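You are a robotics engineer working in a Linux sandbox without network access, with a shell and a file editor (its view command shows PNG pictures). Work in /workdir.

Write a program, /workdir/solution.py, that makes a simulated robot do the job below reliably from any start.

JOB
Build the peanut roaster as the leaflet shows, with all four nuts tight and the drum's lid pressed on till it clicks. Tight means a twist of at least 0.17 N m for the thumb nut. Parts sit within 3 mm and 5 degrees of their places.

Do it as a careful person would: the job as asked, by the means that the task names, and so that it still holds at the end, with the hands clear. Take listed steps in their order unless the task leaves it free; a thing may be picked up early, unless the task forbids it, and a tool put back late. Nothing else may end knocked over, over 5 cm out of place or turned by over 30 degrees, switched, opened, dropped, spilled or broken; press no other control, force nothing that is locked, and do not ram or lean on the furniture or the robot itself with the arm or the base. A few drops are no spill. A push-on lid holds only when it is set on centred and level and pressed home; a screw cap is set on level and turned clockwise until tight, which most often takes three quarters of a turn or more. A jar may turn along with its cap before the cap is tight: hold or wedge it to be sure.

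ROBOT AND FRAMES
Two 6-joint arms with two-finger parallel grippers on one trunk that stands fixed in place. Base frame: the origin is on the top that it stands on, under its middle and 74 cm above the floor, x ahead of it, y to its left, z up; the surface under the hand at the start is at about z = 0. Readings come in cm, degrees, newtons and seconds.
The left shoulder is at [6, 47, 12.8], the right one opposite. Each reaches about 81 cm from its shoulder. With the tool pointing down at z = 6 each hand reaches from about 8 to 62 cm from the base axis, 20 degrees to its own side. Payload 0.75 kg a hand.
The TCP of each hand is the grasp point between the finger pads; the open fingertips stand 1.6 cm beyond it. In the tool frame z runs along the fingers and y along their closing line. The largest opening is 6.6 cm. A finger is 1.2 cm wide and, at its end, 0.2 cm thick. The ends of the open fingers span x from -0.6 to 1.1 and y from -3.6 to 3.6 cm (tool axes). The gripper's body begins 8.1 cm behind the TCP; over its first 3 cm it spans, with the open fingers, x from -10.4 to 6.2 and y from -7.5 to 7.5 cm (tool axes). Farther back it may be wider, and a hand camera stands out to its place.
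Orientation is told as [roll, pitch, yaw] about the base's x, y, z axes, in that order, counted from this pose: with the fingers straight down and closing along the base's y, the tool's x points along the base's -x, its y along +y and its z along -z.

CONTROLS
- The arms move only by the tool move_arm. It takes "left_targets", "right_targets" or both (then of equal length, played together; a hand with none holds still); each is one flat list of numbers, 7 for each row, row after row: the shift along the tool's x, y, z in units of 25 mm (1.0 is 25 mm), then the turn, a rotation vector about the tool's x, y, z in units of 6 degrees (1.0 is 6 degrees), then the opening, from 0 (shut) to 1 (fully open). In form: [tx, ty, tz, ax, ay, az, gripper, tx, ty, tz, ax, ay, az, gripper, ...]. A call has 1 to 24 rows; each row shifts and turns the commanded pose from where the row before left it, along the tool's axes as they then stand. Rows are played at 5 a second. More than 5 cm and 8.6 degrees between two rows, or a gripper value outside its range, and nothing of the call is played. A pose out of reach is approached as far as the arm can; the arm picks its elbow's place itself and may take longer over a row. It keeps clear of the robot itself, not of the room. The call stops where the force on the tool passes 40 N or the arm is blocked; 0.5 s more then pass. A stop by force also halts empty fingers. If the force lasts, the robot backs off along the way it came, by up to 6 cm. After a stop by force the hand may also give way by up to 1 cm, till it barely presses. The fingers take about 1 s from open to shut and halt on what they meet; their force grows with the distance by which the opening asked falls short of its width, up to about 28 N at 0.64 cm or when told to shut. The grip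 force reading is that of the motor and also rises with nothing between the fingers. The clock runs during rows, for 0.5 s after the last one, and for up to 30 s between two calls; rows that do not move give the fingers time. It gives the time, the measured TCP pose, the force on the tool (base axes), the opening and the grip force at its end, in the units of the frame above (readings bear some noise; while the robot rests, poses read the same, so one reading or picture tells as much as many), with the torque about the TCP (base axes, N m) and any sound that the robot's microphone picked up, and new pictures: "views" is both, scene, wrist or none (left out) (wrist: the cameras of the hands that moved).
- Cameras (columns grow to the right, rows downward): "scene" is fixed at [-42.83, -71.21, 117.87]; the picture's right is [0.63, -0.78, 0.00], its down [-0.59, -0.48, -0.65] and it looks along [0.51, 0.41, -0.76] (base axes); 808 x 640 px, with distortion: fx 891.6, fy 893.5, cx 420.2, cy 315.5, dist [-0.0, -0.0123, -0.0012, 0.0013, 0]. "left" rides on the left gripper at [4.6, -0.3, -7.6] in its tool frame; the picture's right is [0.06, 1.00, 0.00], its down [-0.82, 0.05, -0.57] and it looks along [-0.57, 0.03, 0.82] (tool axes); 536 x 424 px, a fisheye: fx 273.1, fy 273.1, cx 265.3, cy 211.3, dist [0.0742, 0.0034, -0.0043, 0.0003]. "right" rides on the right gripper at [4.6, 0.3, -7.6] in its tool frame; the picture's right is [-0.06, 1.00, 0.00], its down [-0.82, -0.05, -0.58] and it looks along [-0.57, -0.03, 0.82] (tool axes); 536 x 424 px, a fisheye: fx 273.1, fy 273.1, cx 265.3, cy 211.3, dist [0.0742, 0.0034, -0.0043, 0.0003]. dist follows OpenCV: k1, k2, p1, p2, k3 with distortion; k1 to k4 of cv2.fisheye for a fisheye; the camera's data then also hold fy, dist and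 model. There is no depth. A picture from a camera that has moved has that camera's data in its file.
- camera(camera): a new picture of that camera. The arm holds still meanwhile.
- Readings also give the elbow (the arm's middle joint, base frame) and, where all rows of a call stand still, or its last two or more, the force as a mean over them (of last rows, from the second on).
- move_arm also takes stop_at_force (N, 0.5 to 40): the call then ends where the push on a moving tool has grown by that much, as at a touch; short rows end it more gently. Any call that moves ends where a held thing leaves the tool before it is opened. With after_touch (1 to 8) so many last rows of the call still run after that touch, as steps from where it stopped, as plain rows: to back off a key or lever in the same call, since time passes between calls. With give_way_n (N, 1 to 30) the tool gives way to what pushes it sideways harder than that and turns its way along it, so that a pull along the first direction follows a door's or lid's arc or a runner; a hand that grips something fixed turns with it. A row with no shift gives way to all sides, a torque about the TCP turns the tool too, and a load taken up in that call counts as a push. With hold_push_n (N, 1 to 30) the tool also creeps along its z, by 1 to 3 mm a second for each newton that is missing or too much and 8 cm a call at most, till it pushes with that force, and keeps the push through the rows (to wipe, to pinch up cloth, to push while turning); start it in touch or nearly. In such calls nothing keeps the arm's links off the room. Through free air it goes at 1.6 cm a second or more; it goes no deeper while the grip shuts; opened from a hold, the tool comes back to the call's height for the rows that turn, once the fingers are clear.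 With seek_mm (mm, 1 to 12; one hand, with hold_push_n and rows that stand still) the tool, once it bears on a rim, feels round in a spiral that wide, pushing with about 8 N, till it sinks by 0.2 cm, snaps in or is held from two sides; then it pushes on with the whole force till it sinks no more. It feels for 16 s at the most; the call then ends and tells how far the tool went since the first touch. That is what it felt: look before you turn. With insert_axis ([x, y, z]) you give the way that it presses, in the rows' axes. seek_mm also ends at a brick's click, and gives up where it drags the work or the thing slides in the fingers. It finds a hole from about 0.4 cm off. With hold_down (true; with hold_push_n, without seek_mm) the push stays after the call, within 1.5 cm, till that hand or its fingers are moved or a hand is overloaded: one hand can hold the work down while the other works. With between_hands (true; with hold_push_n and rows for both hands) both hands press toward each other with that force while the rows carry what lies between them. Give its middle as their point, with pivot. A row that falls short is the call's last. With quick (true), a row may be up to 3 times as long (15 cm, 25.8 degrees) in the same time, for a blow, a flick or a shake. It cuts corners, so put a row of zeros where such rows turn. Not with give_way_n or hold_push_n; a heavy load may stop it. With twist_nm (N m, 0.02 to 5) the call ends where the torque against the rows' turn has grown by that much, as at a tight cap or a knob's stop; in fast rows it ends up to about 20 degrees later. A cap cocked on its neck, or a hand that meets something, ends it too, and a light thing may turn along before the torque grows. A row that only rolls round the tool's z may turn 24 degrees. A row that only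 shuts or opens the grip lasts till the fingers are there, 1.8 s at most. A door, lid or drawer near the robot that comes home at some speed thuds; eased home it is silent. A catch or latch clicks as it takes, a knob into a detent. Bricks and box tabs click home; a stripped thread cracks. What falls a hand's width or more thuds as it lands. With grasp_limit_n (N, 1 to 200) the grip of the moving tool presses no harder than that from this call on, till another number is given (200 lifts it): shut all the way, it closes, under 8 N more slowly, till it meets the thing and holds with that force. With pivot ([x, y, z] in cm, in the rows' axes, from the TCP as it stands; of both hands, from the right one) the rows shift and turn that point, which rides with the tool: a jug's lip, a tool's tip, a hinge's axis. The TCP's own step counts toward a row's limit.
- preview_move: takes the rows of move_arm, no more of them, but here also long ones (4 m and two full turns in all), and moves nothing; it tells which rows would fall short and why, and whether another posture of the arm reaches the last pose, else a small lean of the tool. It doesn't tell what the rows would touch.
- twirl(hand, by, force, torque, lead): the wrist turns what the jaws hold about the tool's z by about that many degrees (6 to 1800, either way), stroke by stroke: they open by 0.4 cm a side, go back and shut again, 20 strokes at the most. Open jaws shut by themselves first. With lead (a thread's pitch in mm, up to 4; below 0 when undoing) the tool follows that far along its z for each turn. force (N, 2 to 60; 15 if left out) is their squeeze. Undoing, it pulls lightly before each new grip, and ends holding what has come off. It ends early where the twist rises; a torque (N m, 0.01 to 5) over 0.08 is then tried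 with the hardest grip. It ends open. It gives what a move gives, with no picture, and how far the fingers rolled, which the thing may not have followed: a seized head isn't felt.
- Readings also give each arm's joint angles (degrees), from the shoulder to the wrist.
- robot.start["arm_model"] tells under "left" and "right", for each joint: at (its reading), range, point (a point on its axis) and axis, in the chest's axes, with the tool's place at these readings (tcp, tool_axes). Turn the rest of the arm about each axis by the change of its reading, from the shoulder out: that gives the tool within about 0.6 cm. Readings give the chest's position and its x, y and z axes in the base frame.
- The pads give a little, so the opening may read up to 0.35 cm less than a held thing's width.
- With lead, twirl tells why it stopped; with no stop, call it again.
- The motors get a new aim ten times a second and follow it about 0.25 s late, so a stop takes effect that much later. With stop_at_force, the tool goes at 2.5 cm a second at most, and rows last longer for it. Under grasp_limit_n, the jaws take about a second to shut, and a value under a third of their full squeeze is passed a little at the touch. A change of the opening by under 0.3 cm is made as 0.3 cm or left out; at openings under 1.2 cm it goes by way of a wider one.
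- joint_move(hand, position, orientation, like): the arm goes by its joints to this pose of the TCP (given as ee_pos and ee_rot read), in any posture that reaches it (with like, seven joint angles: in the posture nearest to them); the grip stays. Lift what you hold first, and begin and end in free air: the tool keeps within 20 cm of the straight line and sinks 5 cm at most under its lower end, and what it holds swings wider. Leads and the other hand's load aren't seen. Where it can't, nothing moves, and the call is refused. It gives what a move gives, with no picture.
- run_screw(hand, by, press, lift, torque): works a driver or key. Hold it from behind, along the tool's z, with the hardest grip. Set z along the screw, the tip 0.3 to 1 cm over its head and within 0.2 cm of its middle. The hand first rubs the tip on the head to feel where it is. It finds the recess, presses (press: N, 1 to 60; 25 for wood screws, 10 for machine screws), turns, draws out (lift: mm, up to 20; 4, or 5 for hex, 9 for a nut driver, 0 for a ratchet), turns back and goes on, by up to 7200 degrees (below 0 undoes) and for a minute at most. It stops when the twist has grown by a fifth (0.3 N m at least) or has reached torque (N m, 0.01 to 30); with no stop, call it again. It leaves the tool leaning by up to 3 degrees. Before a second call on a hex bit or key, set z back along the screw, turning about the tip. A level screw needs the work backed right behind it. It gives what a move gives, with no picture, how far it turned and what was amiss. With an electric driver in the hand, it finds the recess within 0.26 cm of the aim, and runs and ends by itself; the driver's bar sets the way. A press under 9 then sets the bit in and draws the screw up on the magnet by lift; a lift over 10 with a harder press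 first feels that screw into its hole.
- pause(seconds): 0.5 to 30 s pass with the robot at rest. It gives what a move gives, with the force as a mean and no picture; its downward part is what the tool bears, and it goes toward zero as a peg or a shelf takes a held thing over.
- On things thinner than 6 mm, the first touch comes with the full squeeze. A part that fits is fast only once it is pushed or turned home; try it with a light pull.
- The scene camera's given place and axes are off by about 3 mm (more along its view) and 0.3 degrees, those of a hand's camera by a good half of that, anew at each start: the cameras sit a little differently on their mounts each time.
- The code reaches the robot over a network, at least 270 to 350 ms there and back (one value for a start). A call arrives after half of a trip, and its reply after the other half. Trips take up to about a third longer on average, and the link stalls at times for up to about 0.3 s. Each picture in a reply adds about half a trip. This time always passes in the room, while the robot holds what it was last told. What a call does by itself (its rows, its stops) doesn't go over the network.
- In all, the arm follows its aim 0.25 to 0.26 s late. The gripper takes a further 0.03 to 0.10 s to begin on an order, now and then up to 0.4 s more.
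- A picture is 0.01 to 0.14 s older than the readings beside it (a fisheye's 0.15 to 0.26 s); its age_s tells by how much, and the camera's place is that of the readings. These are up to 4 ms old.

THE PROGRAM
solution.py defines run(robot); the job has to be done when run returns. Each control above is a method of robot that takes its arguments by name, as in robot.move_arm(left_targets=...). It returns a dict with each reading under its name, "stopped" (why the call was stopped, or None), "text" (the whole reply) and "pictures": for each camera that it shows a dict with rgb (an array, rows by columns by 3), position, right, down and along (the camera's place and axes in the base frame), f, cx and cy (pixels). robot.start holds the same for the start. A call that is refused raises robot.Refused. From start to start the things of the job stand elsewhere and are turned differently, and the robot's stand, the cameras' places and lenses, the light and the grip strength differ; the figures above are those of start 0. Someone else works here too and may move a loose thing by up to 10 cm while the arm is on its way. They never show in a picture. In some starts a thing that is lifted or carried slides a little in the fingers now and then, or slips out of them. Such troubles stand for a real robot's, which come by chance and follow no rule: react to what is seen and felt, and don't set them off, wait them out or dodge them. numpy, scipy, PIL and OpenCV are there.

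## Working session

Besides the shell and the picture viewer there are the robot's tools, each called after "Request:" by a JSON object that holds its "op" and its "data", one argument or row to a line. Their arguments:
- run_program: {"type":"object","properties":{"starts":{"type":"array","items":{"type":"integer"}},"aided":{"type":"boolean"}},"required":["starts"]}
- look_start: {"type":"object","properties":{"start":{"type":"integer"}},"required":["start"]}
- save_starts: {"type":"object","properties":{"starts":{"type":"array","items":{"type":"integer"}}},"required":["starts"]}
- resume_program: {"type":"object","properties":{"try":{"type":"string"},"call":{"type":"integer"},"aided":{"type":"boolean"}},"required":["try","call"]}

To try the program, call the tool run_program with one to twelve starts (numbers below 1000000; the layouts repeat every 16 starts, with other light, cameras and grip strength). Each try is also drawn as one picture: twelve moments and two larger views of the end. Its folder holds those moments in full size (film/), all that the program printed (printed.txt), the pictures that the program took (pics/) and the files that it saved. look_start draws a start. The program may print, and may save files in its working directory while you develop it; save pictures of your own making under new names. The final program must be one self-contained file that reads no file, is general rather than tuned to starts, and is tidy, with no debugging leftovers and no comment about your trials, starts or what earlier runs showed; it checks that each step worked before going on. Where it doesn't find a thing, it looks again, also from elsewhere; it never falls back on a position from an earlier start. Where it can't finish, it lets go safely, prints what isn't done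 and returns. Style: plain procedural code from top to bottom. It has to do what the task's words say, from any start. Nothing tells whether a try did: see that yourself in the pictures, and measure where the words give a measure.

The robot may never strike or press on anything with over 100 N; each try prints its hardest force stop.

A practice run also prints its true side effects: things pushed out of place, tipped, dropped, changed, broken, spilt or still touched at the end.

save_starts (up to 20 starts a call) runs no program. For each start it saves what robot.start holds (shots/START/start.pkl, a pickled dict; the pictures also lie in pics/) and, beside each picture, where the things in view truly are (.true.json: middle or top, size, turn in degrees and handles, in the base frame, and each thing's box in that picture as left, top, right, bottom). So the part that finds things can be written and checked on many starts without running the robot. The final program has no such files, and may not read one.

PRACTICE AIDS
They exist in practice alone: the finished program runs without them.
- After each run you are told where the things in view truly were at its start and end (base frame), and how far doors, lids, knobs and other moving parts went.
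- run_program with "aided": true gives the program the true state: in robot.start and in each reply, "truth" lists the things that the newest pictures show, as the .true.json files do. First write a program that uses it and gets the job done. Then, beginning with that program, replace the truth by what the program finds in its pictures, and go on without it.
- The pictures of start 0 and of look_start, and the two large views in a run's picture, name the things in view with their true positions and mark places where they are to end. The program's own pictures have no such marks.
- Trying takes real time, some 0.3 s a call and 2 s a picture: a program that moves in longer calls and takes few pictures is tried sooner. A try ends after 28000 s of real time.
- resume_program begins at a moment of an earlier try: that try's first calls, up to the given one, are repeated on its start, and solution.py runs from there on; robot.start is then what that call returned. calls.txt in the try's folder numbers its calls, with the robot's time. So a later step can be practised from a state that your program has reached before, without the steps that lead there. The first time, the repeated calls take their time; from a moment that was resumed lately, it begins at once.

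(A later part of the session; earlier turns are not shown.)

```bash
cd /workdir && cat src/g_find.py
```

```text
# ---------------------------------------------------------------- finding things by colour and outline

COLOURS = {"base": "dark", "bar": "dark", "pan": "steel", "drum": "steel", "long": "blue", "short": "blue", "bridge": "red",
           "bearing": "brass", "nut": "brass", "lid": "brass", "cradle": "wood", "rack": "wood", "leaflet": "paper"}
# Limits of the logarithms of red over green, blue over green and green, counted from those of the table.
HUES = {"dark": (0.035, 0.24, -0.16, 0.14, -9, -0.36), "steel": (0.04, 0.17, -0.12, 0.1, -0.65, 9),
        "blue": (-9, 0.03, 0.12, 9, -9, 9), "red": (0.5, 9, -0.3, 9, -9, 9), "brass": (0.1, 9, -9, -0.54, -9, 9),
        "wood": (0.17, 0.45, -0.52, -0.14, -9, 9), "paper": (0.04, 0.2, -0.15, 0.1, 0.05, 9),
        "table": (-0.1, 0.04, -0.08, 0.06, -0.9, 9)}
FIXTURES, ROUND, PANELS = ("base", "cradle", "rack", "leaflet"), ("nut", "lid"), ("long", "short")
RESTS = {"bar": [np.eye(4), spin(x=90), spin(x=-90), spin(x=180)], "pan": [np.eye(4)],
         "long": [np.eye(4), spin(x=90), spin(x=-90)], "short": [np.eye(4), spin(x=90), spin(x=-90)],
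         "bridge": [np.eye(4), spin(x=86), spin(x=-86)], "lid": [np.eye(4), spin(x=135)],
         "bearing": [np.eye(4), spin(x=180)] + [spin(x=turn) for turn in (-90, 90)] + [spin(y=turn) for turn in (-90, 90)],
         "nut": [spin(x=turn) for turn in range(-135, 181, 45)],
         "drum": [spin(x=roll) for roll in (0, -25, 25, -55, 55)]}
LEANS = {"bar": [spin(x=turn) for turn in (-135, -45, 45, 135)], "pan": [spin(x=turn) for turn in (-25, 25, 180)] + [spin(y=-15), spin(y=15)],
         "long": [spin(x=turn) for turn in (-70, -45, -20, 20, 45, 70)], "short": [spin(x=turn) for turn in (-70, -45, -20, 20, 45, 70)],
         "bridge": [spin(x=turn) for turn in (-115, -55, -25, 25, 55, 115, 180)], "lid": [spin(x=turn) for turn in (30, 60, 90, 180)],
         "bearing": [spin(*turn * axis) for turn in (-135, -45, 45, 135) for axis in np.eye(3)[:2]], "nut": [],
         "drum": [spin(x=roll) for roll in (-150, -120, -85, 85, 120, 150, 180)]}
# The turns after which a part looks much the same.
FLIPS = {kind: turned_about((0, 0, height), spin(x=180)) for kind, height in (("long", 2.55), ("short", 2.55), ("bar", 1.0), ("nut", 0.975), ("lid", 0.535))}
FLIPS["drum"] = spin(z=180)
COUNTS = {"drum": 1, "pan": 1, "long": 2, "short": 2, "bridge": 2, "lid": 1, "bearing": 2, "nut": 4, "bar": 4}
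FLOOR = np.stack(np.meshgrid(np.arange(0, 72, 0.5), np.arange(-68, 68, 0.5), 0.0, indexing="ij"), axis=-1)[:, :, 0]


def hue_of(view):
    levels = np.log(cv2.GaussianBlur(view["lens"]["rgb"].astype(np.float32), (0, 0), 0.8) + 8)
    return cv2.transform(levels, np.float32([[1, -1, 0], [0, -1, 1], [0, 1, 0]]))


def learn_table_colour(views):
    """Note how one camera shows the table, which fills most of its views."""
    points, samples = FLOOR[20::4, 20:-20:4].reshape(-1, 3), []
    for view in views:
        pixels = pixels_of(view, points)
        x, y = pixels[in_picture(view, pixels, 20) & unhidden(view, points, ())].astype(int).T
        samples.append(hue_of(view)[y, x])
    samples = np.vstack(samples)
    greenish = samples[samples[:, 0] < np.percentile(samples[:, 0], 45)]
    alike = np.abs(samples - np.median(greenish, axis=0))[:, :2].max(axis=1) < 0.04
    TABLE_HUES[views[0]["hand"]] = np.median(samples[alike], axis=0)


def colour_map(view, colour):
    """From 0 to 1, how well each pixel has this colour."""
    if "colours" not in view:
        hue, view["colours"] = hue_of(view) - TABLE_HUES[view["hand"]], {}
        for name, limits in HUES.items():
            margin = np.minimum(hue - np.float32(limits[::2]), np.float32(limits[1::2]) - hue) / np.float32([0.04, 0.05, 0.25])
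            view["colours"][name] = (255 * np.clip(0.5 + margin.min(axis=2), 0, 1)).astype(np.uint8)
    return view["colours"][colour] / np.float32(255)


def evidence(view, colour, known):
    """1 where the view shows this colour, -1 where it shows another, 0 where it shows the robot or a known thing."""
    covered = view.setdefault("covered", {})
    if "robot" not in covered:
        robot = view["robot"] + [(ARM_FOOT, shift(*SHOULDERS[hand][:2])) for hand in HANDS]
        covered["robot"] = np.any([grown(silhouette(view, *item), 3) for item in robot], axis=0)
    blind = covered["robot"].copy()
    for thing in known:
        key = thing["pose"].tobytes()
        if COLOURS[thing["kind"]] != "wood":
            if key not in covered:
                outline = grown(silhouette(view, SHAPES[thing["kind"]], thing["pose"]), 2) > 0
                covered[key] = outline & ((colour_map(view, COLOURS[thing["kind"]]) > 0.2) | (thing["kind"] in ("leaflet", "drum")))
            blind |= covered[key]
    return (2 * colour_map(view, colour) - 1) * ~blind


def agreement(views, maps, height):
    """For each place over the floor plan, how far the views agree that it has the colour."""
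    sums, weights = 0, 0.7
    for view, colour in zip(views, maps):
        pixels = pixels_of(view, FLOOR + [0, 0, height]).astype(np.float32)
        votes = cv2.remap(colour, pixels, None, cv2.INTER_LINEAR) * in_picture(view, pixels, 12)
        sums, weights = sums + votes, weights + np.abs(votes)
    return sums / weights


def find_table_edge(views):
    """How far to the left the table goes."""
    table = agreement(views, [evidence(view, "table", []) for view in views], 0)[30:-10].mean(axis=0)
    return FLOOR[0, np.argmax(np.cumsum(np.where(FLOOR[0, :, 1] < 50, 1, table))), 1]


def spots(views, maps, known, heights, size, count):
    """The places on the table where a patch of about this size has the colour, the best first."""
    usable = (FLOOR[..., 1] < WORLD["edge"]) & (np.min([norm(FLOOR - SHOULDERS[hand], axis=2) for hand in HANDS], axis=0) < 70)
    usable &= norm(FLOOR, axis=2) > 7
    for leaflet in (thing for thing in known if thing["kind"] == "leaflet"):
        x, y, _ = np.moveaxis(apply(inv(leaflet["pose"]), FLOOR), 2, 0)
        usable &= (x < -0.5) | (np.abs(y) > 21.5)
    layers = [np.maximum(agreement(views, maps, height), 0) * usable for height in heights]
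    layers = [cv2.GaussianBlur(layer, (0, 0), size) - 0.7 * cv2.GaussianBlur(layer, (0, 0), 2.5 * size) for layer in layers]
    best, level, found = np.max(layers, axis=0), np.argmax(layers, axis=0), []
    while len(found) < count and best.max() > 0.03:
        at = np.unravel_index(best.argmax(), best.shape)
        found.append(FLOOR[at] + [0, 0, heights[level[at]]])
        best[norm(FLOOR - FLOOR[at], axis=2) < 1 + min(1.5 * size, 2.5)] = 0
    return found


def best_views(views, place, radius, count):
    """The numbers of the views that show most of a ball round the place."""
    points = place + radius * 0.7 * box(-1, 1, -1, 1, 0, 0.3)
    worth = [np.mean(in_picture(view, pixels_of(view, points), 10) & unhidden(view, points, ())) ** 2
             * view["lens"]["f"] * (view["camera"][2, 3] - place[2]) / np.sum((view["camera"][:3, 3] - place) ** 2) for view in views]
    return [i for i in np.argsort(worth)[::-1][:count] if worth[i] > 0.5]


def colour_fit(views, maps, shape, frame):
    """How far the colour fills the shape's outline and stops there."""
    sums = np.zeros((2, 2))
    for view, colour in zip(views, maps):
        inside = silhouette(view, shape, frame)
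        for row, mask in zip(sums, (inside, grown(inside, 4) - grown(inside, 1))):
            votes = colour[mask > 0]
            row += votes.sum(), np.abs(votes).sum() + 0.15 * len(votes) + 1
    return sums[0, 0] / sums[0, 1] - 0.5 * sums[1, 0] / sums[1, 1]


def resting(kind, turn, place, ground):
    """The pose of a thing turned so, with its middle over the place and its lowest point (the drum: its axis) at this height."""
    corners = np.zeros((1, 3)) if kind == "drum" else apply(turn, SHAPES[kind]["corners"])
    x, y, _ = (corners.min(axis=0) + corners.max(axis=0)) / 2
    return shift(place[0] - x, place[1] - y, ground - corners[:, 2].min()) @ turn


def blockers_near(things, place, reach):
    return [(SHAPES[thing["kind"]], thing["pose"]) for thing in things
            if norm(apply(thing["pose"], SHAPES[thing["kind"]]["middle"]) - place) < reach + SHAPES[thing["kind"]]["radius"]]


def squared(kind, frame):
    """The same pose, with a round part turned about its own axis till its x axis lies level."""
    if kind not in ROUND or abs(frame[2, 2]) > 0.995:
        return frame
    level = unit(np.cross(UP, frame[:3, 2]))
    return pose(frame[:3, 3], np.c_[level, np.cross(frame[:3, 2], level), frame[:3, 2]])


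def judge(kind, frame, views, maps, known, spreads=(3, 2, 2, 1.5, 1, 1)):
    """Fit a thing of this kind from a pose near its own, and tell how convincing that is."""
    shape = SHAPES[kind]
    doubt = [1, 1, 0.03, 0.1, 0.1, 5] if kind in FIXTURES else [1, 1, 1, 12, 12, 12]
    fit = fit_shape(views, shape, frame, doubt, blockers_near(known, frame[:3, 3], shape["radius"] + 8), spreads)
    fit["pose"] = squared(kind, fit["pose"])
    sunk = max(0.0, -0.3 - apply(fit["pose"], shape["corners"])[:, 2].min())
    return dict(fit, kind=kind, merit=fit["score"] + 0.3 * colour_fit(views, maps, shape, fit["pose"]) - 0.2 * sunk - 0.04 * (fit["pose"][2, 2] < -0.4))


def climb(views, maps, shape, frame):
    """Turn and slide the shape step by step as long as it fits the views better."""
    rises = (-0.6, -0.3, 0, 0.3, 0.6)
    best = slide_jointly(views, maps, shape, frame, 1.0, rises)
    for angle in (16, 8, 4):
        for _ in range(4):
            middle = apply(best[1], shape["middle"])
            turned = [turned_about(middle, spin(*(way * axis))) @ best[1] for axis in best[1][:3, :3].T for way in (-angle, angle)]
            better = max((slide_jointly(views, maps, shape, start, 1.0, rises) for start in turned), key=lambda found: found[0])
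            if better[0] <= best[0]:
                break
            best = better
    return best


def search_near(kind, place, views, maps, known, turns, grounds, thorough=False):
    """The likeliest pose of a thing of this kind near the place."""
    shape = SHAPES[kind]
    chosen = best_views(views, place, min(shape["radius"], 8), 10 if kind == "drum" else 6)
    if not chosen:
        return {"merit": -1.0}
    views, maps, rises = [views[i] for i in chosen], [maps[i] for i in chosen], np.array(grounds) - grounds[0]
    rough = [slide_jointly(views[:4], maps, shape, resting(kind, turn, place, grounds[0]), 1 + min(0.45 * shape["radius"], 4), rises)
             for turn in turns]
    fine, twist = [], min(20 / shape["radius"], 5)
    for _, frame in sorted(rough, key=lambda found: -found[0])[:6]:
        turned = [turned_about(apply(frame, shape["middle"]), spin(z=yaw)) @ frame for yaw in (-twist, 0, twist)]
        fine.append(max((slide_jointly(views, maps, shape, start, 1.3, (-0.5, 0, 0.5)) for start in turned), key=lambda found: found[0]))
    fine = sorted(fine, key=lambda found: -found[0])[:4 if thorough else 3]
    fine += [climb(views[:4], maps, shape, frame) for _, frame in fine if thorough]
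    best = max((judge(kind, frame, views, maps, known) for _, frame in fine), key=lambda fit: fit["merit"])
    alike = [FLIPS[kind]] if kind in FLIPS else []
    if kind == "drum" and best["merit"] > 0.4:
        alike = [flip @ spin(x=roll) for flip in (np.eye(4), FLIPS[kind]) for roll in range(-120, 121, 10)]
    return max([best] + [judge(kind, best["pose"] @ turn, views, maps, known) for turn in alike], key=lambda fit: fit["merit"])


def turns_of(kind, thorough):
    """The ways in which a part may lie."""
    step = 30 if kind in ROUND else 15 if kind == "bearing" else 10
    return [spin(z=yaw) @ rest for rest in RESTS[kind] + LEANS[kind] * thorough for yaw in range(0, 360 if kind == "lid" else 180, step)
            if yaw == 0 or kind not in ROUND or abs(rest[2, 2]) < 0.99]


def find_part(kind, views, known, thorough, tried):
    """The likeliest part of a kind that is none of the known things, or None.

    It is looked for on the table and the boards, and if thorough also leaning or lying on other things.
    """
    maps = [evidence(view, COLOURS[kind], known) for view in views]
    heights = np.arange(0.5, 13, 1.0) if thorough else {"drum": (5, 8), "long": (0.5, 2.5, 4.5), "short": (0.5, 2.5, 4.5)}.get(kind, (0.8, 1.7, 2.6))
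    size = 1.3 if kind == "bar" else 0.6 * SHAPES[kind]["radius"] ** 0.8
    best = {"merit": FOUND - 0.08 * (kind == "drum")}
    for place in spots(views, maps, known, heights, size, 4 if thorough else 10):
        key = (*place, thorough)
        if key not in tried:
            grounds = (4.3, 5.3, 6.5, 7.8) if kind == "drum" else (0, 0.5, 1)
            if thorough:
                grounds = max(place[2] - 3.5, 4.3) + np.arange(5) if kind == "drum" else max(place[2] - 2.5, 0) + np.arange(0, 2.6, 0.5)
            tried[key] = search_near(kind, place, views, maps, known, turns_of(kind, thorough), grounds, thorough)
        if tried[key]["merit"] > best["merit"] and is_apart(tried[key], known):
            best = tried[key]
        if is_sure(best, kind):
            break
    return best if "pose" in best else None


def is_sure(fit, kind):
    return fit["merit"] > SURE - 0.15 * (kind == "drum")


def is_apart(thing, others):
    """Whether the thing does not lie deep in one of the others."""
    shape = SHAPES[thing["kind"]]
    for other in others:
        points = apply(inv(other["pose"]) @ thing["pose"], shape["skin"])
        if np.mean(depth_outside(SHAPES[other["kind"]], points) < (0.15 if COLOURS[other["kind"]] == COLOURS[thing["kind"]] else -0.1)) > 0.4:
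            return False
    return True


def find_board(kind, side, views, known):
    """The wooden board on this side."""
    maps = [evidence(view, "wood", known) for view in views]
    wood = ((agreement(views, maps, 1) > -0.3) * (side * FLOOR[..., 1] > 0)).astype(np.float32)
    offsets, guesses = FLOOR[:101, :101] - FLOOR[50, 50], []
    for yaw in range(-45, 45):
        beyond = (np.abs(apply(spin(z=-yaw), offsets)) - SHAPES[kind]["corners"].max(axis=0))[..., :2].max(axis=2)
        merits = cv2.filter2D(wood, -1, (np.clip(-2 * beyond, -1, 1) * (np.abs(beyond) < 3)).astype(np.float32), borderType=cv2.BORDER_CONSTANT)
        guesses.append((merits.max(), pose(FLOOR[np.unravel_index(merits.argmax(), merits.shape)]) @ spin(z=yaw)))
    frame = max(guesses, key=lambda guess: guess[0])[1]
    chosen = best_views(views, frame[:3, 3], 10, 8)
    views, maps = [views[i] for i in chosen], [maps[i] for i in chosen]
    return judge(kind, slide_jointly(views, maps, SHAPES[kind], frame, 0.6, [0])[1], views, maps, known)


def find_leaflet(views, known):
    maps = [evidence(view, "paper", known) for view in views]
    return search_near("leaflet", np.array([60.0, 1, 12]), views, maps, known, [spin(z=yaw) for yaw in range(-20, 21, 4)], [0])


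def find_racked_panels(rack, views, known):
    """The panels that stand in the rack's slots."""
    panels = [{"kind": kind, "pose": rack["pose"] @ shift(x, y, 1)} for kind, x, y in RACK_SLOTS]
    for _ in range(2):
        for number, panel in enumerate(panels):
            others = known + panels[:number] + panels[number + 1:]
            near = [views[i] for i in best_views(views, panel["pose"][:3, 3] + 3 * UP, 6, 6)]
            maps = [evidence(view, "blue", others) for view in near]
            blockers = blockers_near(others, panel["pose"][:3, 3], 12)
            frame = slide_jointly(near, maps, SHAPES[panel["kind"]], panel["pose"], 0.6, [0], blockers)[1]
            panels[number] = judge(panel["kind"], frame, near, maps, others)
    return [panel for panel in panels if panel["merit"] > FOUND - 0.08]


TABLE_HUES = {}
FOUND, SURE = 0.58, 0.78
```

```bash
cd /workdir && cat src/h_plan.py
```

```text
# ---------------------------------------------------------------- room and routes

PARK = np.array([10.0, -15, 105, 0, 90, 0])


def other_hand(hand):
    return HANDS[1 - HANDS.index(hand)]


def body_of(thing):
    return body(SHAPES[thing["kind"]], thing["pose"])


def middle_of(thing):
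    return apply(thing["pose"], SHAPES[thing["kind"]]["middle"])


def known_but(*things):
    return [thing for thing in WORLD["things"] if not thing.get("lost") and not any(thing is other for other in things)]


def arm_bodies(hand, q):
    """The arm at these joint readings, with what it holds."""
    arm = ARMS[hand]
    tool = true_tool(arm["errors"], hand, q)
    bodies = hand_bodies(tool, max(arm["opening"], arm["held"]["width"] if arm["held"] else 0)) + link_bodies(hand, q)
    return bodies + ([body(SHAPES[arm["held"]["part"]["kind"]], tool @ arm["held"]["grip"])] if arm["held"] else [])


def surroundings(*leave_out):
    """Everything but the arms, what they hold and the things to leave out."""
    leave_out += tuple(arm["held"]["part"] for arm in ARMS.values() if arm["held"])
    fixed = [(TABLE, np.eye(4)), (BACK_WALL, np.eye(4)), (POLE, np.eye(4)), (WALL, shift(y=WORLD["wall"]))]
    fixed += [(ARM_FOOT, shift(*SHOULDERS[hand][:2])) for hand in HANDS]
    return [body(*item) for item in fixed] + [body_of(thing) for thing in known_but(*leave_out)]


def obstacles_for(hand):
    return surroundings() + arm_bodies(other_hand(hand), read_joints(other_hand(hand)))


def strain(hand, tools):
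    """How awkward these tool poses are for the arm; endless where it cannot take them."""
    q, lean = joints_to(hand, tools), np.arccos(np.clip(-tools[..., 2, 2], -1, 1))
    near_limits = np.exp((JOINT_LOW - q) / 7) + np.exp((q - JOINT_HIGH) / 7)
    cost = lean ** 2 + near_limits @ [1, 1, 2, 1, 2, 1] + (q[..., 3] / 120) ** 2 + (q[..., 5] / 300) ** 2
    room = body_room(hand, tools)
    return np.where(within_reach(hand, q) & (room > -0.5), cost + np.exp(-np.abs(wall_room(hand, q))) + 4 * np.exp(-room), np.inf)


def lifted(hand, q, height):
    """Joint readings that have the tool so much higher, nearer to the shoulder or farther from it where that is needed."""
    tool = true_tool(ARMS[hand]["errors"], hand, q)
    inward = unit((SHOULDERS[hand] - tool[:3, 3]) * [1, 1, 0])
    pulls = sorted(np.arange(-np.ceil(1.5 * height), 1.5 * height), key=abs)
    higher = joints_to(hand, np.array([shift(*(height * UP + pull * inward)) @ tool for pull in pulls]))
    return next(iter(higher[within_reach(hand, higher) & (np.abs(higher - q).max(axis=1) < 70)]), q)


def is_clear(hand, corners, obstacles, margin, end_margins):
    """Whether the way through the corners keeps its distance, which may be less near its ends."""
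    steps = [corners[0]] + short_rows(hand, corners[0], corners[1:], stride=max(1.5, margin), turn=8)
    tools = np.array([tool_at(hand, q) for q in steps])
    wall, foot = wall_room(hand, np.array(steps)), body_room(hand, tools)
    if wall.min() < min(wall[0], 0.1) - 0.1 or foot.min() < min(foot[0], foot[-1], 1.7) - 0.2:
        return False
    gone = np.r_[0, np.cumsum(norm(np.diff(tools[:, :3, 3], axis=0), axis=1))]
    needs = np.minimum(margin, np.minimum(0.6 * end_margins[0] + 0.15 * gone, 0.6 * end_margins[1] + 0.15 * (gone[-1] - gone)))
    order = np.argsort(np.arange(len(steps)) % 4, kind="stable")
    return all(clearance(arm_bodies(hand, steps[i]), obstacles, needs[i]) >= needs[i] for i in order)


def route(hand, goal):
    """Corners of a free way for the arm to the joint readings goal; after a bump it keeps farther off."""
    start, obstacles, bumps = read_joints(hand), obstacles_for(hand), WORLD["bumps"]
    leaving, arriving = (clearance(arm_bodies(hand, q), obstacles, 3) for q in (start, goal))
    chance = np.random.default_rng(bumps)
    for margin in (3.0 + min(bumps, 4), 1.5, 0.8) if arriving > 0 else ():
        ways = [[]] + [[lifted(hand, start, a), lifted(hand, goal, b)] for a, b in ((4, 4), (8, 8), (4, 12), (12, 4), (14, 14), (22, 22))]
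        for _ in range(12 if margin > 1 else 90):
            ends = [lifted(hand, q, chance.uniform(3, 14)) if chance.random() < 0.7 else drawn_back(hand, q, chance.uniform(3, 10)) for q in (start, goal)]
            middle = (start + goal + PARK * SIGNS[hand] * 2) / 4 + chance.normal(size=6) * [15, 12, 12, 20, 20, 20]
            middles = [middle] if chance.random() < 0.5 else [np.r_[middle[:3], end[3], middle[4], end[5]] for end in ends]
            ways.append([ends[0], *np.clip(middles, JOINT_LOW + 3, JOINT_HIGH - 3), ends[1]])
        for way in ways:
            if is_clear(hand, [start] + way + [goal], obstacles, margin, (leaving if leaving > 0 else 2 * leaving - 0.3, arriving)):
                return way + [goal]
    raise Trouble("no free way for the %s arm" % hand)


def drawn_back(hand, q, distance):
    """Joint readings that have the tool drawn back along its fingers, where the arm can do that."""
    back = joints_to(hand, true_tool(ARMS[hand]["errors"], hand, q) @ shift(z=-distance))
    return back if within_reach(hand, back) and np.abs(back - q).max() < 70 else q


# ---------------------------------------------------------------- grasps

LIFT = 5.0
ENTRY = {"pan": 0.3, "bar": 0.6, "long": 5.2, "short": 5.2, "bridge": 2.0, "nut": 0.6, "bearing": 2.25, "drum": 1.6, "lid": 0.75}


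def pinches(points, closing, width, depths, cost=0.0, tilts=range(-180, 180, 15), final=True, middle=0.35):
    """Grasps that close along one direction at these points of a part, with the tips so deep beyond them.

    Only with a final one is the part set into its seat.
    """
    closing, found = np.array(closing, float), []
    down = -UP if closing[2] == 0 else np.array([0.0, 1.0, 0.0])
    for point in points:
        for way in (closing, -closing):
            upright = pose(point, np.c_[np.cross(way, down), way, down])
            found += [{"frame": upright @ spin(y=tilt) @ shift(-middle, 0, depth - 1.5), "width": width, "final": final, "shallow": depths[0] < 0.25,
                       "cost": cost + 0.03 * point[0] ** 2 + 1.5 * (depths[0] - depth) + 0.5 * np.radians(tilt if final else 0) ** 2}
                      for tilt in tilts for depth in depths]
    return found


def all_grasps():
    x_axis, y_axis, z_axis = np.eye(3)
    around = [spin(z=yaw)[:3, 0] for yaw in range(0, 180, 15)]
    leaning, along = range(-60, 61, 10), (0, -1.8, 1.8, -3.4, 3.4)
    grasps = {
        "bar": pinches([(x, 0, 1.2) for x in along], y_axis, 0.8, (0.7, 0.35, -0.05))
        + pinches([(x, 0, 1.0) for x in along], z_axis, 2.0, (0.2, 0), final=False)
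        + pinches([(x, 0, 1.21) for x in (-4.45, 4.45)], z_axis, 1.58, (0.2, 0), final=False),
        "pan": pinches([(x, y, 1.3) for x in (0, -3.2, 3.2) for y in (-4.25, 4.25)], y_axis, 0.3, (0.65,), tilts=leaning)
        + pinches([(x, 0, 1.3) for x in (-7.1, 7.1)], x_axis, 0.3, (0.65,), tilts=leaning),
        "bridge": pinches([(0, 0, 2.9)], y_axis, 1.36, (1.0,)) + pinches([(0, 0, 4.4)], x_axis, 4.14, (0.9, 0.4), 0.2)
        + pinches([(x, 0, 0.38) for x in (-3.6, 3.6)], y_axis, 2.0, (0.22,), 1.0, final=False)
        + pinches([(x, 0, 0.38) for x in (-3.6, 3.6)], z_axis, 0.75, (0.6,), 1.0, final=False),
        "bearing": pinches([(0, 0, 0.65)], y_axis, 2.2, (0.4,), tilts=range(-120, 121, 15))
        + pinches([(0, 0, 1.6)], x_axis, 2.2, (0.8, 0.3), 1.0, final=False)
        + pinches([(0, 0, 1.4)], x_axis, 3.2, (0.6, 0.1), 0.5, [side * tilt for side in (-1, 1) for tilt in range(30, 151, 15)], False)
        + pinches([(-1.1, 0, 1.8), (1.1, 0, 1.8)], y_axis, 2.2, (0.5,), 1.0, final=False),
        "nut": [grasp for way in around for grasp in pinches([(0, 0, 1.0)], way, 2.4, (0.45,), tilts=[0], middle=0.3)
                + pinches([(0, 0, 0.95)], way, 2.4, (0.4,), 12, (-20, -10, 10, 20))
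                + pinches([(0, 0, 0.95)], way, 2.4, (0.4,), 0.2, [tilt for tilt in range(-180, 180, 10) if tilt], False)]
        + pinches([(0, 0, 0.75)], z_axis, 1.5, (0.55,), 0.5, final=False),
        "lid": [grasp for way in around for grasp in pinches([(0, 0, 1.95)], way, 1.4, (0.6,), tilts=leaning)
                + pinches([(0, 0, 0.6)], way, 4.62, (0.3,), 1.0, range(-180, 180, 15), False)],
        "drum": [grasp for way in around for grasp in pinches([(0, 0, 5.15)], way, 4.06, (0.7, 0.3), abs(way[1]), range(-90, 91, 10))]}
    for kind, places, end in (("long", along, 7.2), ("short", (0, -1.5, 1.5, -3, 3), 4.3)):
        grasps[kind] = (pinches([(x, 0, 4.0) for x in places], y_axis, 0.3, (1.1,))
                        + pinches([(x, 0, 1.1) for x in places[::2] + places[3:4]], y_axis, 0.3, (1.1,), 0.3, range(-180, 180, 30), False)
                        + pinches([(x, 0, z) for x in (-end, end) for z in (1.1, 4.0)], y_axis, 0.3, (1.1,), 0.3, range(-180, 180, 30), False)
                        + pinches([(x, 0, 2.55) for x in places + (-0.8 * end, 0.8 * end)], z_axis, 5.1, (0.03,), 0, (-180, -165, -15, 0, 15, 165), False))
    return {kind: [grasp for grasp in choices if all(fits_round(kind, grasp["frame"], grasp["width"] + spare) for spare in (0.4, 1.4))]
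            for kind, choices in grasps.items()}


def fits_round(kind, tool, opening):
    """Whether the open hand, at this pose in a part's frame, is clear of the part."""
    return clearance(hand_bodies(tool, min(opening, OPEN)), [body(SHAPES[kind], np.eye(4))], 0.06) > 0.05


GRASPS = all_grasps()


def grasp_costs(hand, frame, grasps):
    """What it costs the hand to hold a part at this pose by each of the grasps, and to lift it."""
    low = frame @ np.array([grasp["frame"] for grasp in grasps])
    high = shift(z=LIFT) @ low
    smooth = np.abs(joints_to(hand, high) - joints_to(hand, low)).max(axis=1) < 30
    return np.where(smooth & (low[:, 2, 2] < -0.15), (strain(hand, low) + strain(hand, high)) / 2, np.inf)


def grasp_room(hand, kind, frame, grasp, obstacles, spare_widths):
    """The cost of the hand's nearness to other things in this grasp, the best opening of its fingers and their way out."""
    tool, best, in_hand = frame @ grasp["frame"], (np.inf, None, None), "part" in grasp
    links = link_bodies(hand, joints_to(hand, tool))
    for spare in spare_widths:
        opening, touch = min(grasp["width"] + spare, OPEN), 0
        least = clearance(hand_bodies(tool, opening), obstacles, 0.3)
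        if least <= 0.06:
            least, touch = clearance(hand_bodies(shift(z=0.25) @ tool, opening), obstacles, 0.3), 2
        closing = hand_bodies(shift(z=0.125 * touch) @ tool, grasp["width"] + 0.2)
        if least <= 0.06 or not (in_hand or fits_round(kind, grasp["frame"], opening)) or clearance(closing, obstacles, 0.05) <= 0:
            continue
        aboves = [clearance(hand_bodies(shift(z=rise) @ tool, opening) + links, obstacles, 1.0) for rise in (0.8, 2.5, LIFT)]
        above, touch = min(aboves), touch + 6 * (aboves[-1] < 0.8)
        for way, bother in ((UP, 0), (-tool[:3, 2], 0.3)) if above > 0.1 else ():
            tools = np.array([shift(*distance * way) @ tool for distance in (0.8, 1.6, 3, 4.5)])
            off_part = in_hand and way is not UP or all(fits_round(kind, each, opening) for each in inv(frame) @ tools)
            if off_part and (way is UP or np.isfinite(strain(hand, tools)).all()
                             and all(clearance(hand_bodies(each, opening), obstacles, 0.1) >= 0.1 for each in tools)):
                best = min(best, (touch + bother + 0.03 / least + 0.4 / above + 0.8 / spare - 0.9, opening, way), key=lambda option: option[0])
                break
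        if best[0] < 0.3:
            break
    return best


def cheapest(costs, extra_cost, best=np.inf, slack=0.05):
    """About the least sum, if under best, of a known cost and an extra one that is dear to work out, and its place in costs."""
    where = None
    for flat in np.argsort(costs, axis=None):
        at = np.unravel_index(flat, costs.shape)
        if costs[at] >= best - slack:
            break
        total = costs[at] + extra_cost(*at)
        if total < best:
            best, where = total, at
    return best, where


def remembered(function):
    known = {}
    return lambda *key: known[key] if key in known else known.setdefault(key, function(*key))


def picks_of(part, frame):
    """For each hand, the grasps by which it might take the part at this pose (None: by which it holds it), their costs and a check of their room."""
    kind, obstacles = part["kind"], surroundings(part)

    def picks(hand):
        if frame is None:
            held = ARMS[hand]["held"]
            return [dict(held, frame=inv(held["grip"]))], np.zeros(1), lambda number: (0.0, None, None)
        grasps = GRASPS[kind]
        costs, tools = grasp_costs(hand, frame, grasps) + [grasp["cost"] for grasp in grasps], frame @ np.array([grasp["frame"] for grasp in grasps])
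        for missed in part.get("misses", []):
            costs += 1.5 * (norm((tools - missed)[:, :3] * [1, 1, 1, 0.2], axis=(1, 2)) < 0.7)
        return grasps, costs, remembered(lambda number: grasp_room(hand, kind, frame, grasps[number], obstacles, (2.2, 1.4, 0.8, 0.45)))

    return {hand: picks(hand) for hand in HANDS if frame is not None or ARMS[hand]["held"]}


def places_of(hand, part, grasps, targets, final):
    """The costs of setting the part down at each target by each grasp, and a check of their room."""
    obstacles = surroundings(part)
    costs = np.array([grasp_costs(hand, target, grasps) for target in targets])
    if final:
        tools = shift(z=ENTRY[part["kind"]]) @ np.array(targets)[:, None] @ np.array([grasp["frame"] for grasp in grasps])
        elbows = np.array([joints_to(hand, row)[:, 2] for row in tools])
        rolls = np.array([[angle_between(target[:3, 2], UP)] for target in targets])
        costs = 2 * costs + np.exp((52 - elbows) / 14) + 20 * (1 + tools[..., 2, 2]) ** 2 + 0.05 * rolls + 2 * (rolls > 5)
        costs += np.where([grasp["final"] for grasp in grasps], 0, np.inf)
    return costs, remembered(lambda t, g: grasp_room(hand, part["kind"], targets[t], grasps[g], obstacles, (1.4, 0.8)))


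def plan_direct(part, picks, targets, final):
    """The best way for one hand to take the part, by one of the picks, to one of the targets."""
    best = {"cost": np.inf}
    for hand, (grasps, pick_costs, pick_room) in picks.items():
        if np.isfinite(pick_costs).any():
            own_turns = [spin(z=-heading(grasp["frame"][:3, 1]) * (part["kind"] in ROUND)) for grasp in grasps]
            costs, place_room = places_of(hand, part, [dict(grasp, frame=turn @ grasp["frame"]) for grasp, turn in zip(grasps, own_turns)], targets, final)
            cost, at = cheapest(costs + pick_costs, lambda t, g: pick_room(g)[0] + (place_room(t, g)[0] if pick_room(g)[0] < np.inf else 0), best["cost"], 0.15)
            if at:
                best = {"cost": cost, "hand": hand, "grasp": grasps[at[1]], "opening": pick_room(at[1])[1], "way in": pick_room(at[1])[2],
                        "target": targets[at[0]] @ own_turns[at[1]], "number": at[0], "release": place_room(*at)[1], "way out": place_room(*at)[2], "final": final}
    return best


def free_spots(part, count):
    """Places on the bare table, within reach of both arms, where there is room for the part and the fingers."""
    obstacles, radius = surroundings(part)[1:], SHAPES[part["kind"]]["radius"]
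    probe = make_shape([lathe([(radius, 0.2), (radius, 3)], sides=12)], spacing=1)
    worth = {}
    for place in FLOOR[20:100:3, 96:178:3].reshape(-1, 3):
        reach = max(norm((place - SHOULDERS[hand])[:2]) for hand in HANDS)
        room = clearance([body(probe, pose(place))], obstacles, 4.5)
        if room > 1 - 0.4 * max(radius - 3, 0):
            worth[tuple(place)] = room - 0.4 * max(reach - 52, 0) - 0.3 * max(15 - place[0], 0) - 0.02 * reach
    found = []
    for place in sorted(worth, key=worth.get, reverse=True):
        if len(found) < count and all(norm(np.subtract(place, other)) > 4 for other in found):
            found.append(place)
    return found


def stops_at(part, place, rest):
    """The poses, turned all round, in which the part has room to lie so at this place."""
    shape, obstacles = SHAPES[part["kind"]], surroundings(part)[1:]
    stops = [resting(part["kind"], spin(z=yaw) @ rest, place, 0) for yaw in range(0, 360, 30)]
    stops = [shift(z=-apply(stop, shape["corners"])[:, 2].min()) @ stop for stop in stops]
    return [stop for stop in stops if clearance([body(shape, stop)], obstacles, 0.6) >= 0.6]


# How a part may be set down for a while, the better ways first; from the first so many it falls upright.
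STOPOVERS = {"nut": (3, [spin(x=tilt) for tilt in (0, 20, -20, 42, -42, 90, -90, 180)]),
             "lid": (5, [spin(x=tilt) for tilt in (0, 25, -25, 50, -50, 135, -135)]),
             "bridge": (3, [spin(x=tilt) for tilt in (0, 12, -12, 86, -86)]), "pan": (1, [np.eye(4)]),
             "bearing": (3, [spin(x=tilt) for tilt in (0, 15, -15, 90, -90)] + [spin(y=90), spin(y=-90), spin(x=180)])}


def plan_stopover(part, picks, targets):
    """The best way to set the part down where it can be taken to its targets, or else where it lies more as it should."""
    kind, best, places = part["kind"], {"cost": np.inf}, free_spots(part, 3)
    upright, rests = STOPOVERS[kind]
    better = [stop for place in places[:1] for rest in rests[:upright] for stop in stops_at(part, place, rest)]
    for number, rest in enumerate(rests):
        for place in places:
            stops = stops_at(part, place, rest)
            for _ in range(min(len(stops), 1 if number < upright and kind in ROUND else 4)):
                plan = plan_direct(part, picks, stops, False)
                if plan["cost"] >= best["cost"]:
                    break
                stop = stops.pop(plan["number"])
                settled = resting(kind, spin(z=heading(stop[:3, 0])), place, 0) if number < upright else stop
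                next_picks = picks_of(part, settled)
                onward = plan_direct(part, next_picks, targets, True)["cost"]
                if onward > 12 and number >= upright and better:
                    onward = min(onward, 12 + plan_direct(part, next_picks, better, False)["cost"])
                plan["cost"] += min(onward, 40 + number) + 0.5 * (number > 0)
                best = min(best, plan, key=lambda plan: plan["cost"])
                if onward < 16:
                    break
        if best["cost"] < 24:
            break
    return best


MEETINGS = np.array([pose(place, turn) for place in ((17, 0, 16), (22, 0, 24), (30, 0, 26)) for turn in Rotation.random(1500, random_state=0).as_matrix()])


def plan_meeting(kind, giver, given, taken):
    """The best pose in the air for a part that the giver holds by one grasp and the other hand is to take by another."""
    taker, obstacles = other_hand(giver), surroundings()
    hands = hand_bodies(given["frame"], given["width"] + 1.5)
    room = min(clearance(hand_bodies(taken["frame"] @ shift(z=-back), min(taken["width"] + spare, OPEN)), hands, 1.5)
               for back, spare in ((0, 0), (0, 2), (2.5, 2), (5, OPEN)))
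    if room < 0.5:
        return np.inf, None
    frames = MEETINGS @ shift(*-SHAPES[kind]["middle"])
    tools = {giver: frames @ given["frame"], taker: frames @ taken["frame"]}
    costs = sum(strain(hand, tools[hand] @ shift(z=-back)) for hand in HANDS for back in (0, 6)) / 4 + 0.06 * (MEETINGS[:, 2, 3] - 16)

    def crowding(number):
        arms = [hand_bodies(tools[hand][number], 2) + link_bodies(hand, joints_to(hand, tools[hand][number])) for hand in HANDS]
        around = arms[0] + arms[1] + [body(SHAPES[kind], frames[number])] + [each for hand in HANDS for each in hand_bodies(tools[hand][number] @ shift(z=-6), OPEN)]
        free = min(clearance(around, obstacles, 2), clearance(arms[0][2:], arms[1][3:], 2), clearance(arms[0][3:], arms[1], 2))
        return 0 if free >= 2 else np.inf

    cost, at = cheapest(costs, crowding, 4.5)
    return (cost + 2 / room, frames[at]) if at else (np.inf, None)


def plan_handover(part, picks, targets):
    """The best way to pass the part through the air to the hand that sets it down, or failing that just to the other hand."""
    kind, best = part["kind"], {"cost": np.inf}
    for giver, (grasps, pick_costs, pick_room) in picks.items():
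        choices = GRASPS[kind]
        costs, place_room = places_of(other_hand(giver), part, choices, targets, True)
        take_costs = np.minimum(costs.min(axis=0), [30 if grasp["final"] else 40 for grasp in choices]) + [grasp["cost"] for grasp in choices]
        apart = np.array([not grasp["shallow"] for grasp in choices])
        for back, least in ((-1, min(3, SHAPES[kind]["radius"] - 2.5)), (10, 14)):
            given, taken = ([apply(grasp["frame"], [0, 0, -back]) for grasp in each] for each in (grasps, choices))
            apart = apart & (norm(np.array(given)[:, None] - taken, axis=2) > least)
        meeting = remembered(lambda g, t: plan_meeting(kind, giver, grasps[g], choices[t]))

        def extra_cost(g, t):
            cost = pick_room(g)[0]
            cost += place_room(costs[:, t].argmin(), t)[0] if cost < np.inf and costs[:, t].min() < 30 else 0
            return cost + meeting(g, t)[0] - 1.5 if cost < np.inf else cost

        cost, at = cheapest(np.where(apart, pick_costs[:, None] + take_costs, np.inf), extra_cost, best["cost"], 1.0)
        if at:
            best = {"cost": cost, "hand": giver, "grasp": grasps[at[0]], "opening": pick_room(at[0])[1], "way in": pick_room(at[0])[2],
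                    "meeting": meeting(*at)[1], "taken": choices[at[1]]}
    return best


def holder_of(part):
    return next((hand for hand in HANDS if ARMS[hand]["held"] and ARMS[hand]["held"]["part"] is part), None)


def plan_for(part, targets, detours=True):
    """The next leg of the part's way to one of the targets."""
    kind, holder = part["kind"], holder_of(part)
    picks = picks_of(part, None if holder else part["pose"])
    plan = plan_direct(part, picks, targets, True)
    plan["cost"] += 2.5 * ARMS[holder]["held"]["failures"] if holder else 0
    planners = [plan_stopover] if kind in STOPOVERS else [] if kind == "drum" else [plan_handover]
    for planner in planners if detours and plan["cost"] > 12 else ():
        detour = planner(part, picks, targets)
        plan = min(plan, dict(detour, cost=detour["cost"] + 6), key=lambda plan: plan["cost"])
    return plan


def loose_parts(kind):
    return [thing for thing in known_but() if thing["kind"] == kind and "seat" not in thing]


def easiest(parts, targets):
    """The part that is best taken next, and the plan for it."""
    best, chosen = {"cost": np.inf}, None
    for detours in (False, True):
        for part in sorted(parts, key=lambda part: norm(part["pose"][:3, 3] - targets[0][:3, 3])):
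            plan = plan_for(part, targets, detours)
            plan["cost"] += 2 * len(part.get("misses", []))
            if plan["cost"] < best["cost"]:
                best, chosen = plan, part
            if best["cost"] < 12:
                return chosen, best
    return chosen, best


def pick_cost(part, frame):
    """About the least that it costs to take the part at this pose."""
    best = np.inf
    for _, costs, room in picks_of(part, frame).values():
        best = cheapest(costs, lambda number: room(number)[0], best, 1.0)[0]
    return best


def plan_drag(part):
    """The hand, the tool pose at which its shut fingers press on a part that cannot be taken, and the shift that frees it best."""
    shape, obstacles, middle = SHAPES[part["kind"]], surroundings(part), middle_of(part)
    steps = np.arange(-4, 4.1, 0.4)
    columns = middle + np.stack(np.meshgrid(steps, steps, np.arange(5, -3, -0.1), indexing="ij"), axis=-1).reshape(-1, 80, 3)
    inside = (depth_outside(shape, apply(inv(part["pose"]), columns.reshape(-1, 3))) < 0).reshape(-1, 80)
    tops = sorted((column[hits.argmax()] for column, hits in zip(columns, inside) if hits.any()), key=lambda top: norm((top - middle)[:2]))
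    stuck = min(clearance([body(shape, shift(z=0.25) @ part["pose"])], obstacles, 0.05), 0.05)
    shifts = [spin(z=way)[:3, 0] * distance for distance in (2.5, 5) for way in range(0, 360, 30)]
    shifts = [each for each in shifts if all(clearance([body(shape, shift(*(share * each + 0.25 * UP)) @ part["pose"])], obstacles, 0.05) >= stuck - 0.03
                                             for share in (0.25, 0.5, 0.75, 1))]
    shifts.sort(key=lambda each: min(pick_cost(part, shift(*each) @ part["pose"]), 20) + 0.3 * norm((middle + each - [16, 0, 0])[:2]))
    for each in shifts:
        for top in tops[:120:3]:
            for hand in HANDS:
                turns = [spin(*lean * np.cross(unit((top - SHOULDERS[hand]) * [1, 1, 0]), UP)) @ spin(z=yaw) for lean in (0, 25) for yaw in range(0, 360, 30)]
                tools = np.array([shift(*top) @ turn @ pose(turn=DOWN) @ shift(-0.4, 0, -1.5) for turn in turns])
                costs = sum(strain(hand, shift(*aside) @ tools) for aside in (0 * UP, LIFT * UP, each))

                def crowding(number):
                    hands = [hand_bodies(shift(*(share * each + 0.4 * UP)) @ tools[number], 0) for share in (0, 0.5, 1)]
                    free = min(clearance(hands[0], [body_of(part)], 0.1), *(clearance(bodies, obstacles, 0.1) for bodies in hands))
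                    return 0 if free >= 0.1 else np.inf

                _, at = cheapest(costs, crowding)
                if at:
                    return hand, tools[at], each
    raise Trouble("the %s lies where it cannot be taken" % part["kind"])


def seats_in_order():
    """For each step of the leaflet, the kind of part and its pose on the base."""
    ends, posts = (POST_X, -POST_X), [(x, y) for x in (POST_X, -POST_X) for y in (POST_Y, -POST_Y)]
    return ([("pan", shift(z=1))] + [("bar", shift(x, 0, 1.98) @ spin(z=90)) for x in (4.8, 1.6, -1.6, -4.8)]
            + [("long", shift(0, y, 1)) for y in (POST_Y, -POST_Y)] + [("short", shift(x, 0, 1) @ spin(z=90)) for x in ends[::-1]]
            + [("bridge", shift(x, 0, 6.2) @ spin(z=90)) for x in ends[::-1]] + [("nut", shift(x, y, 7.6)) for x, y in posts]
            + [("bearing", shift(x, 0, 9.97) @ spin(z=90)) for x in ends] + [("drum", shift(z=11.3)), ("lid", shift(z=16.45))])


def targets_for(kind, seat):
    """The poses in which a part of this kind may be set into the seat; the drum may be rolled upright afterwards."""
    if kind == "drum":
        return [seat @ spin(x=roll) for roll in sorted(range(-60, 61, 15), key=abs)]
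    return [seat @ spin(z=yaw) for yaw in range(0, 360, 15 if kind in ROUND else 180)]
```

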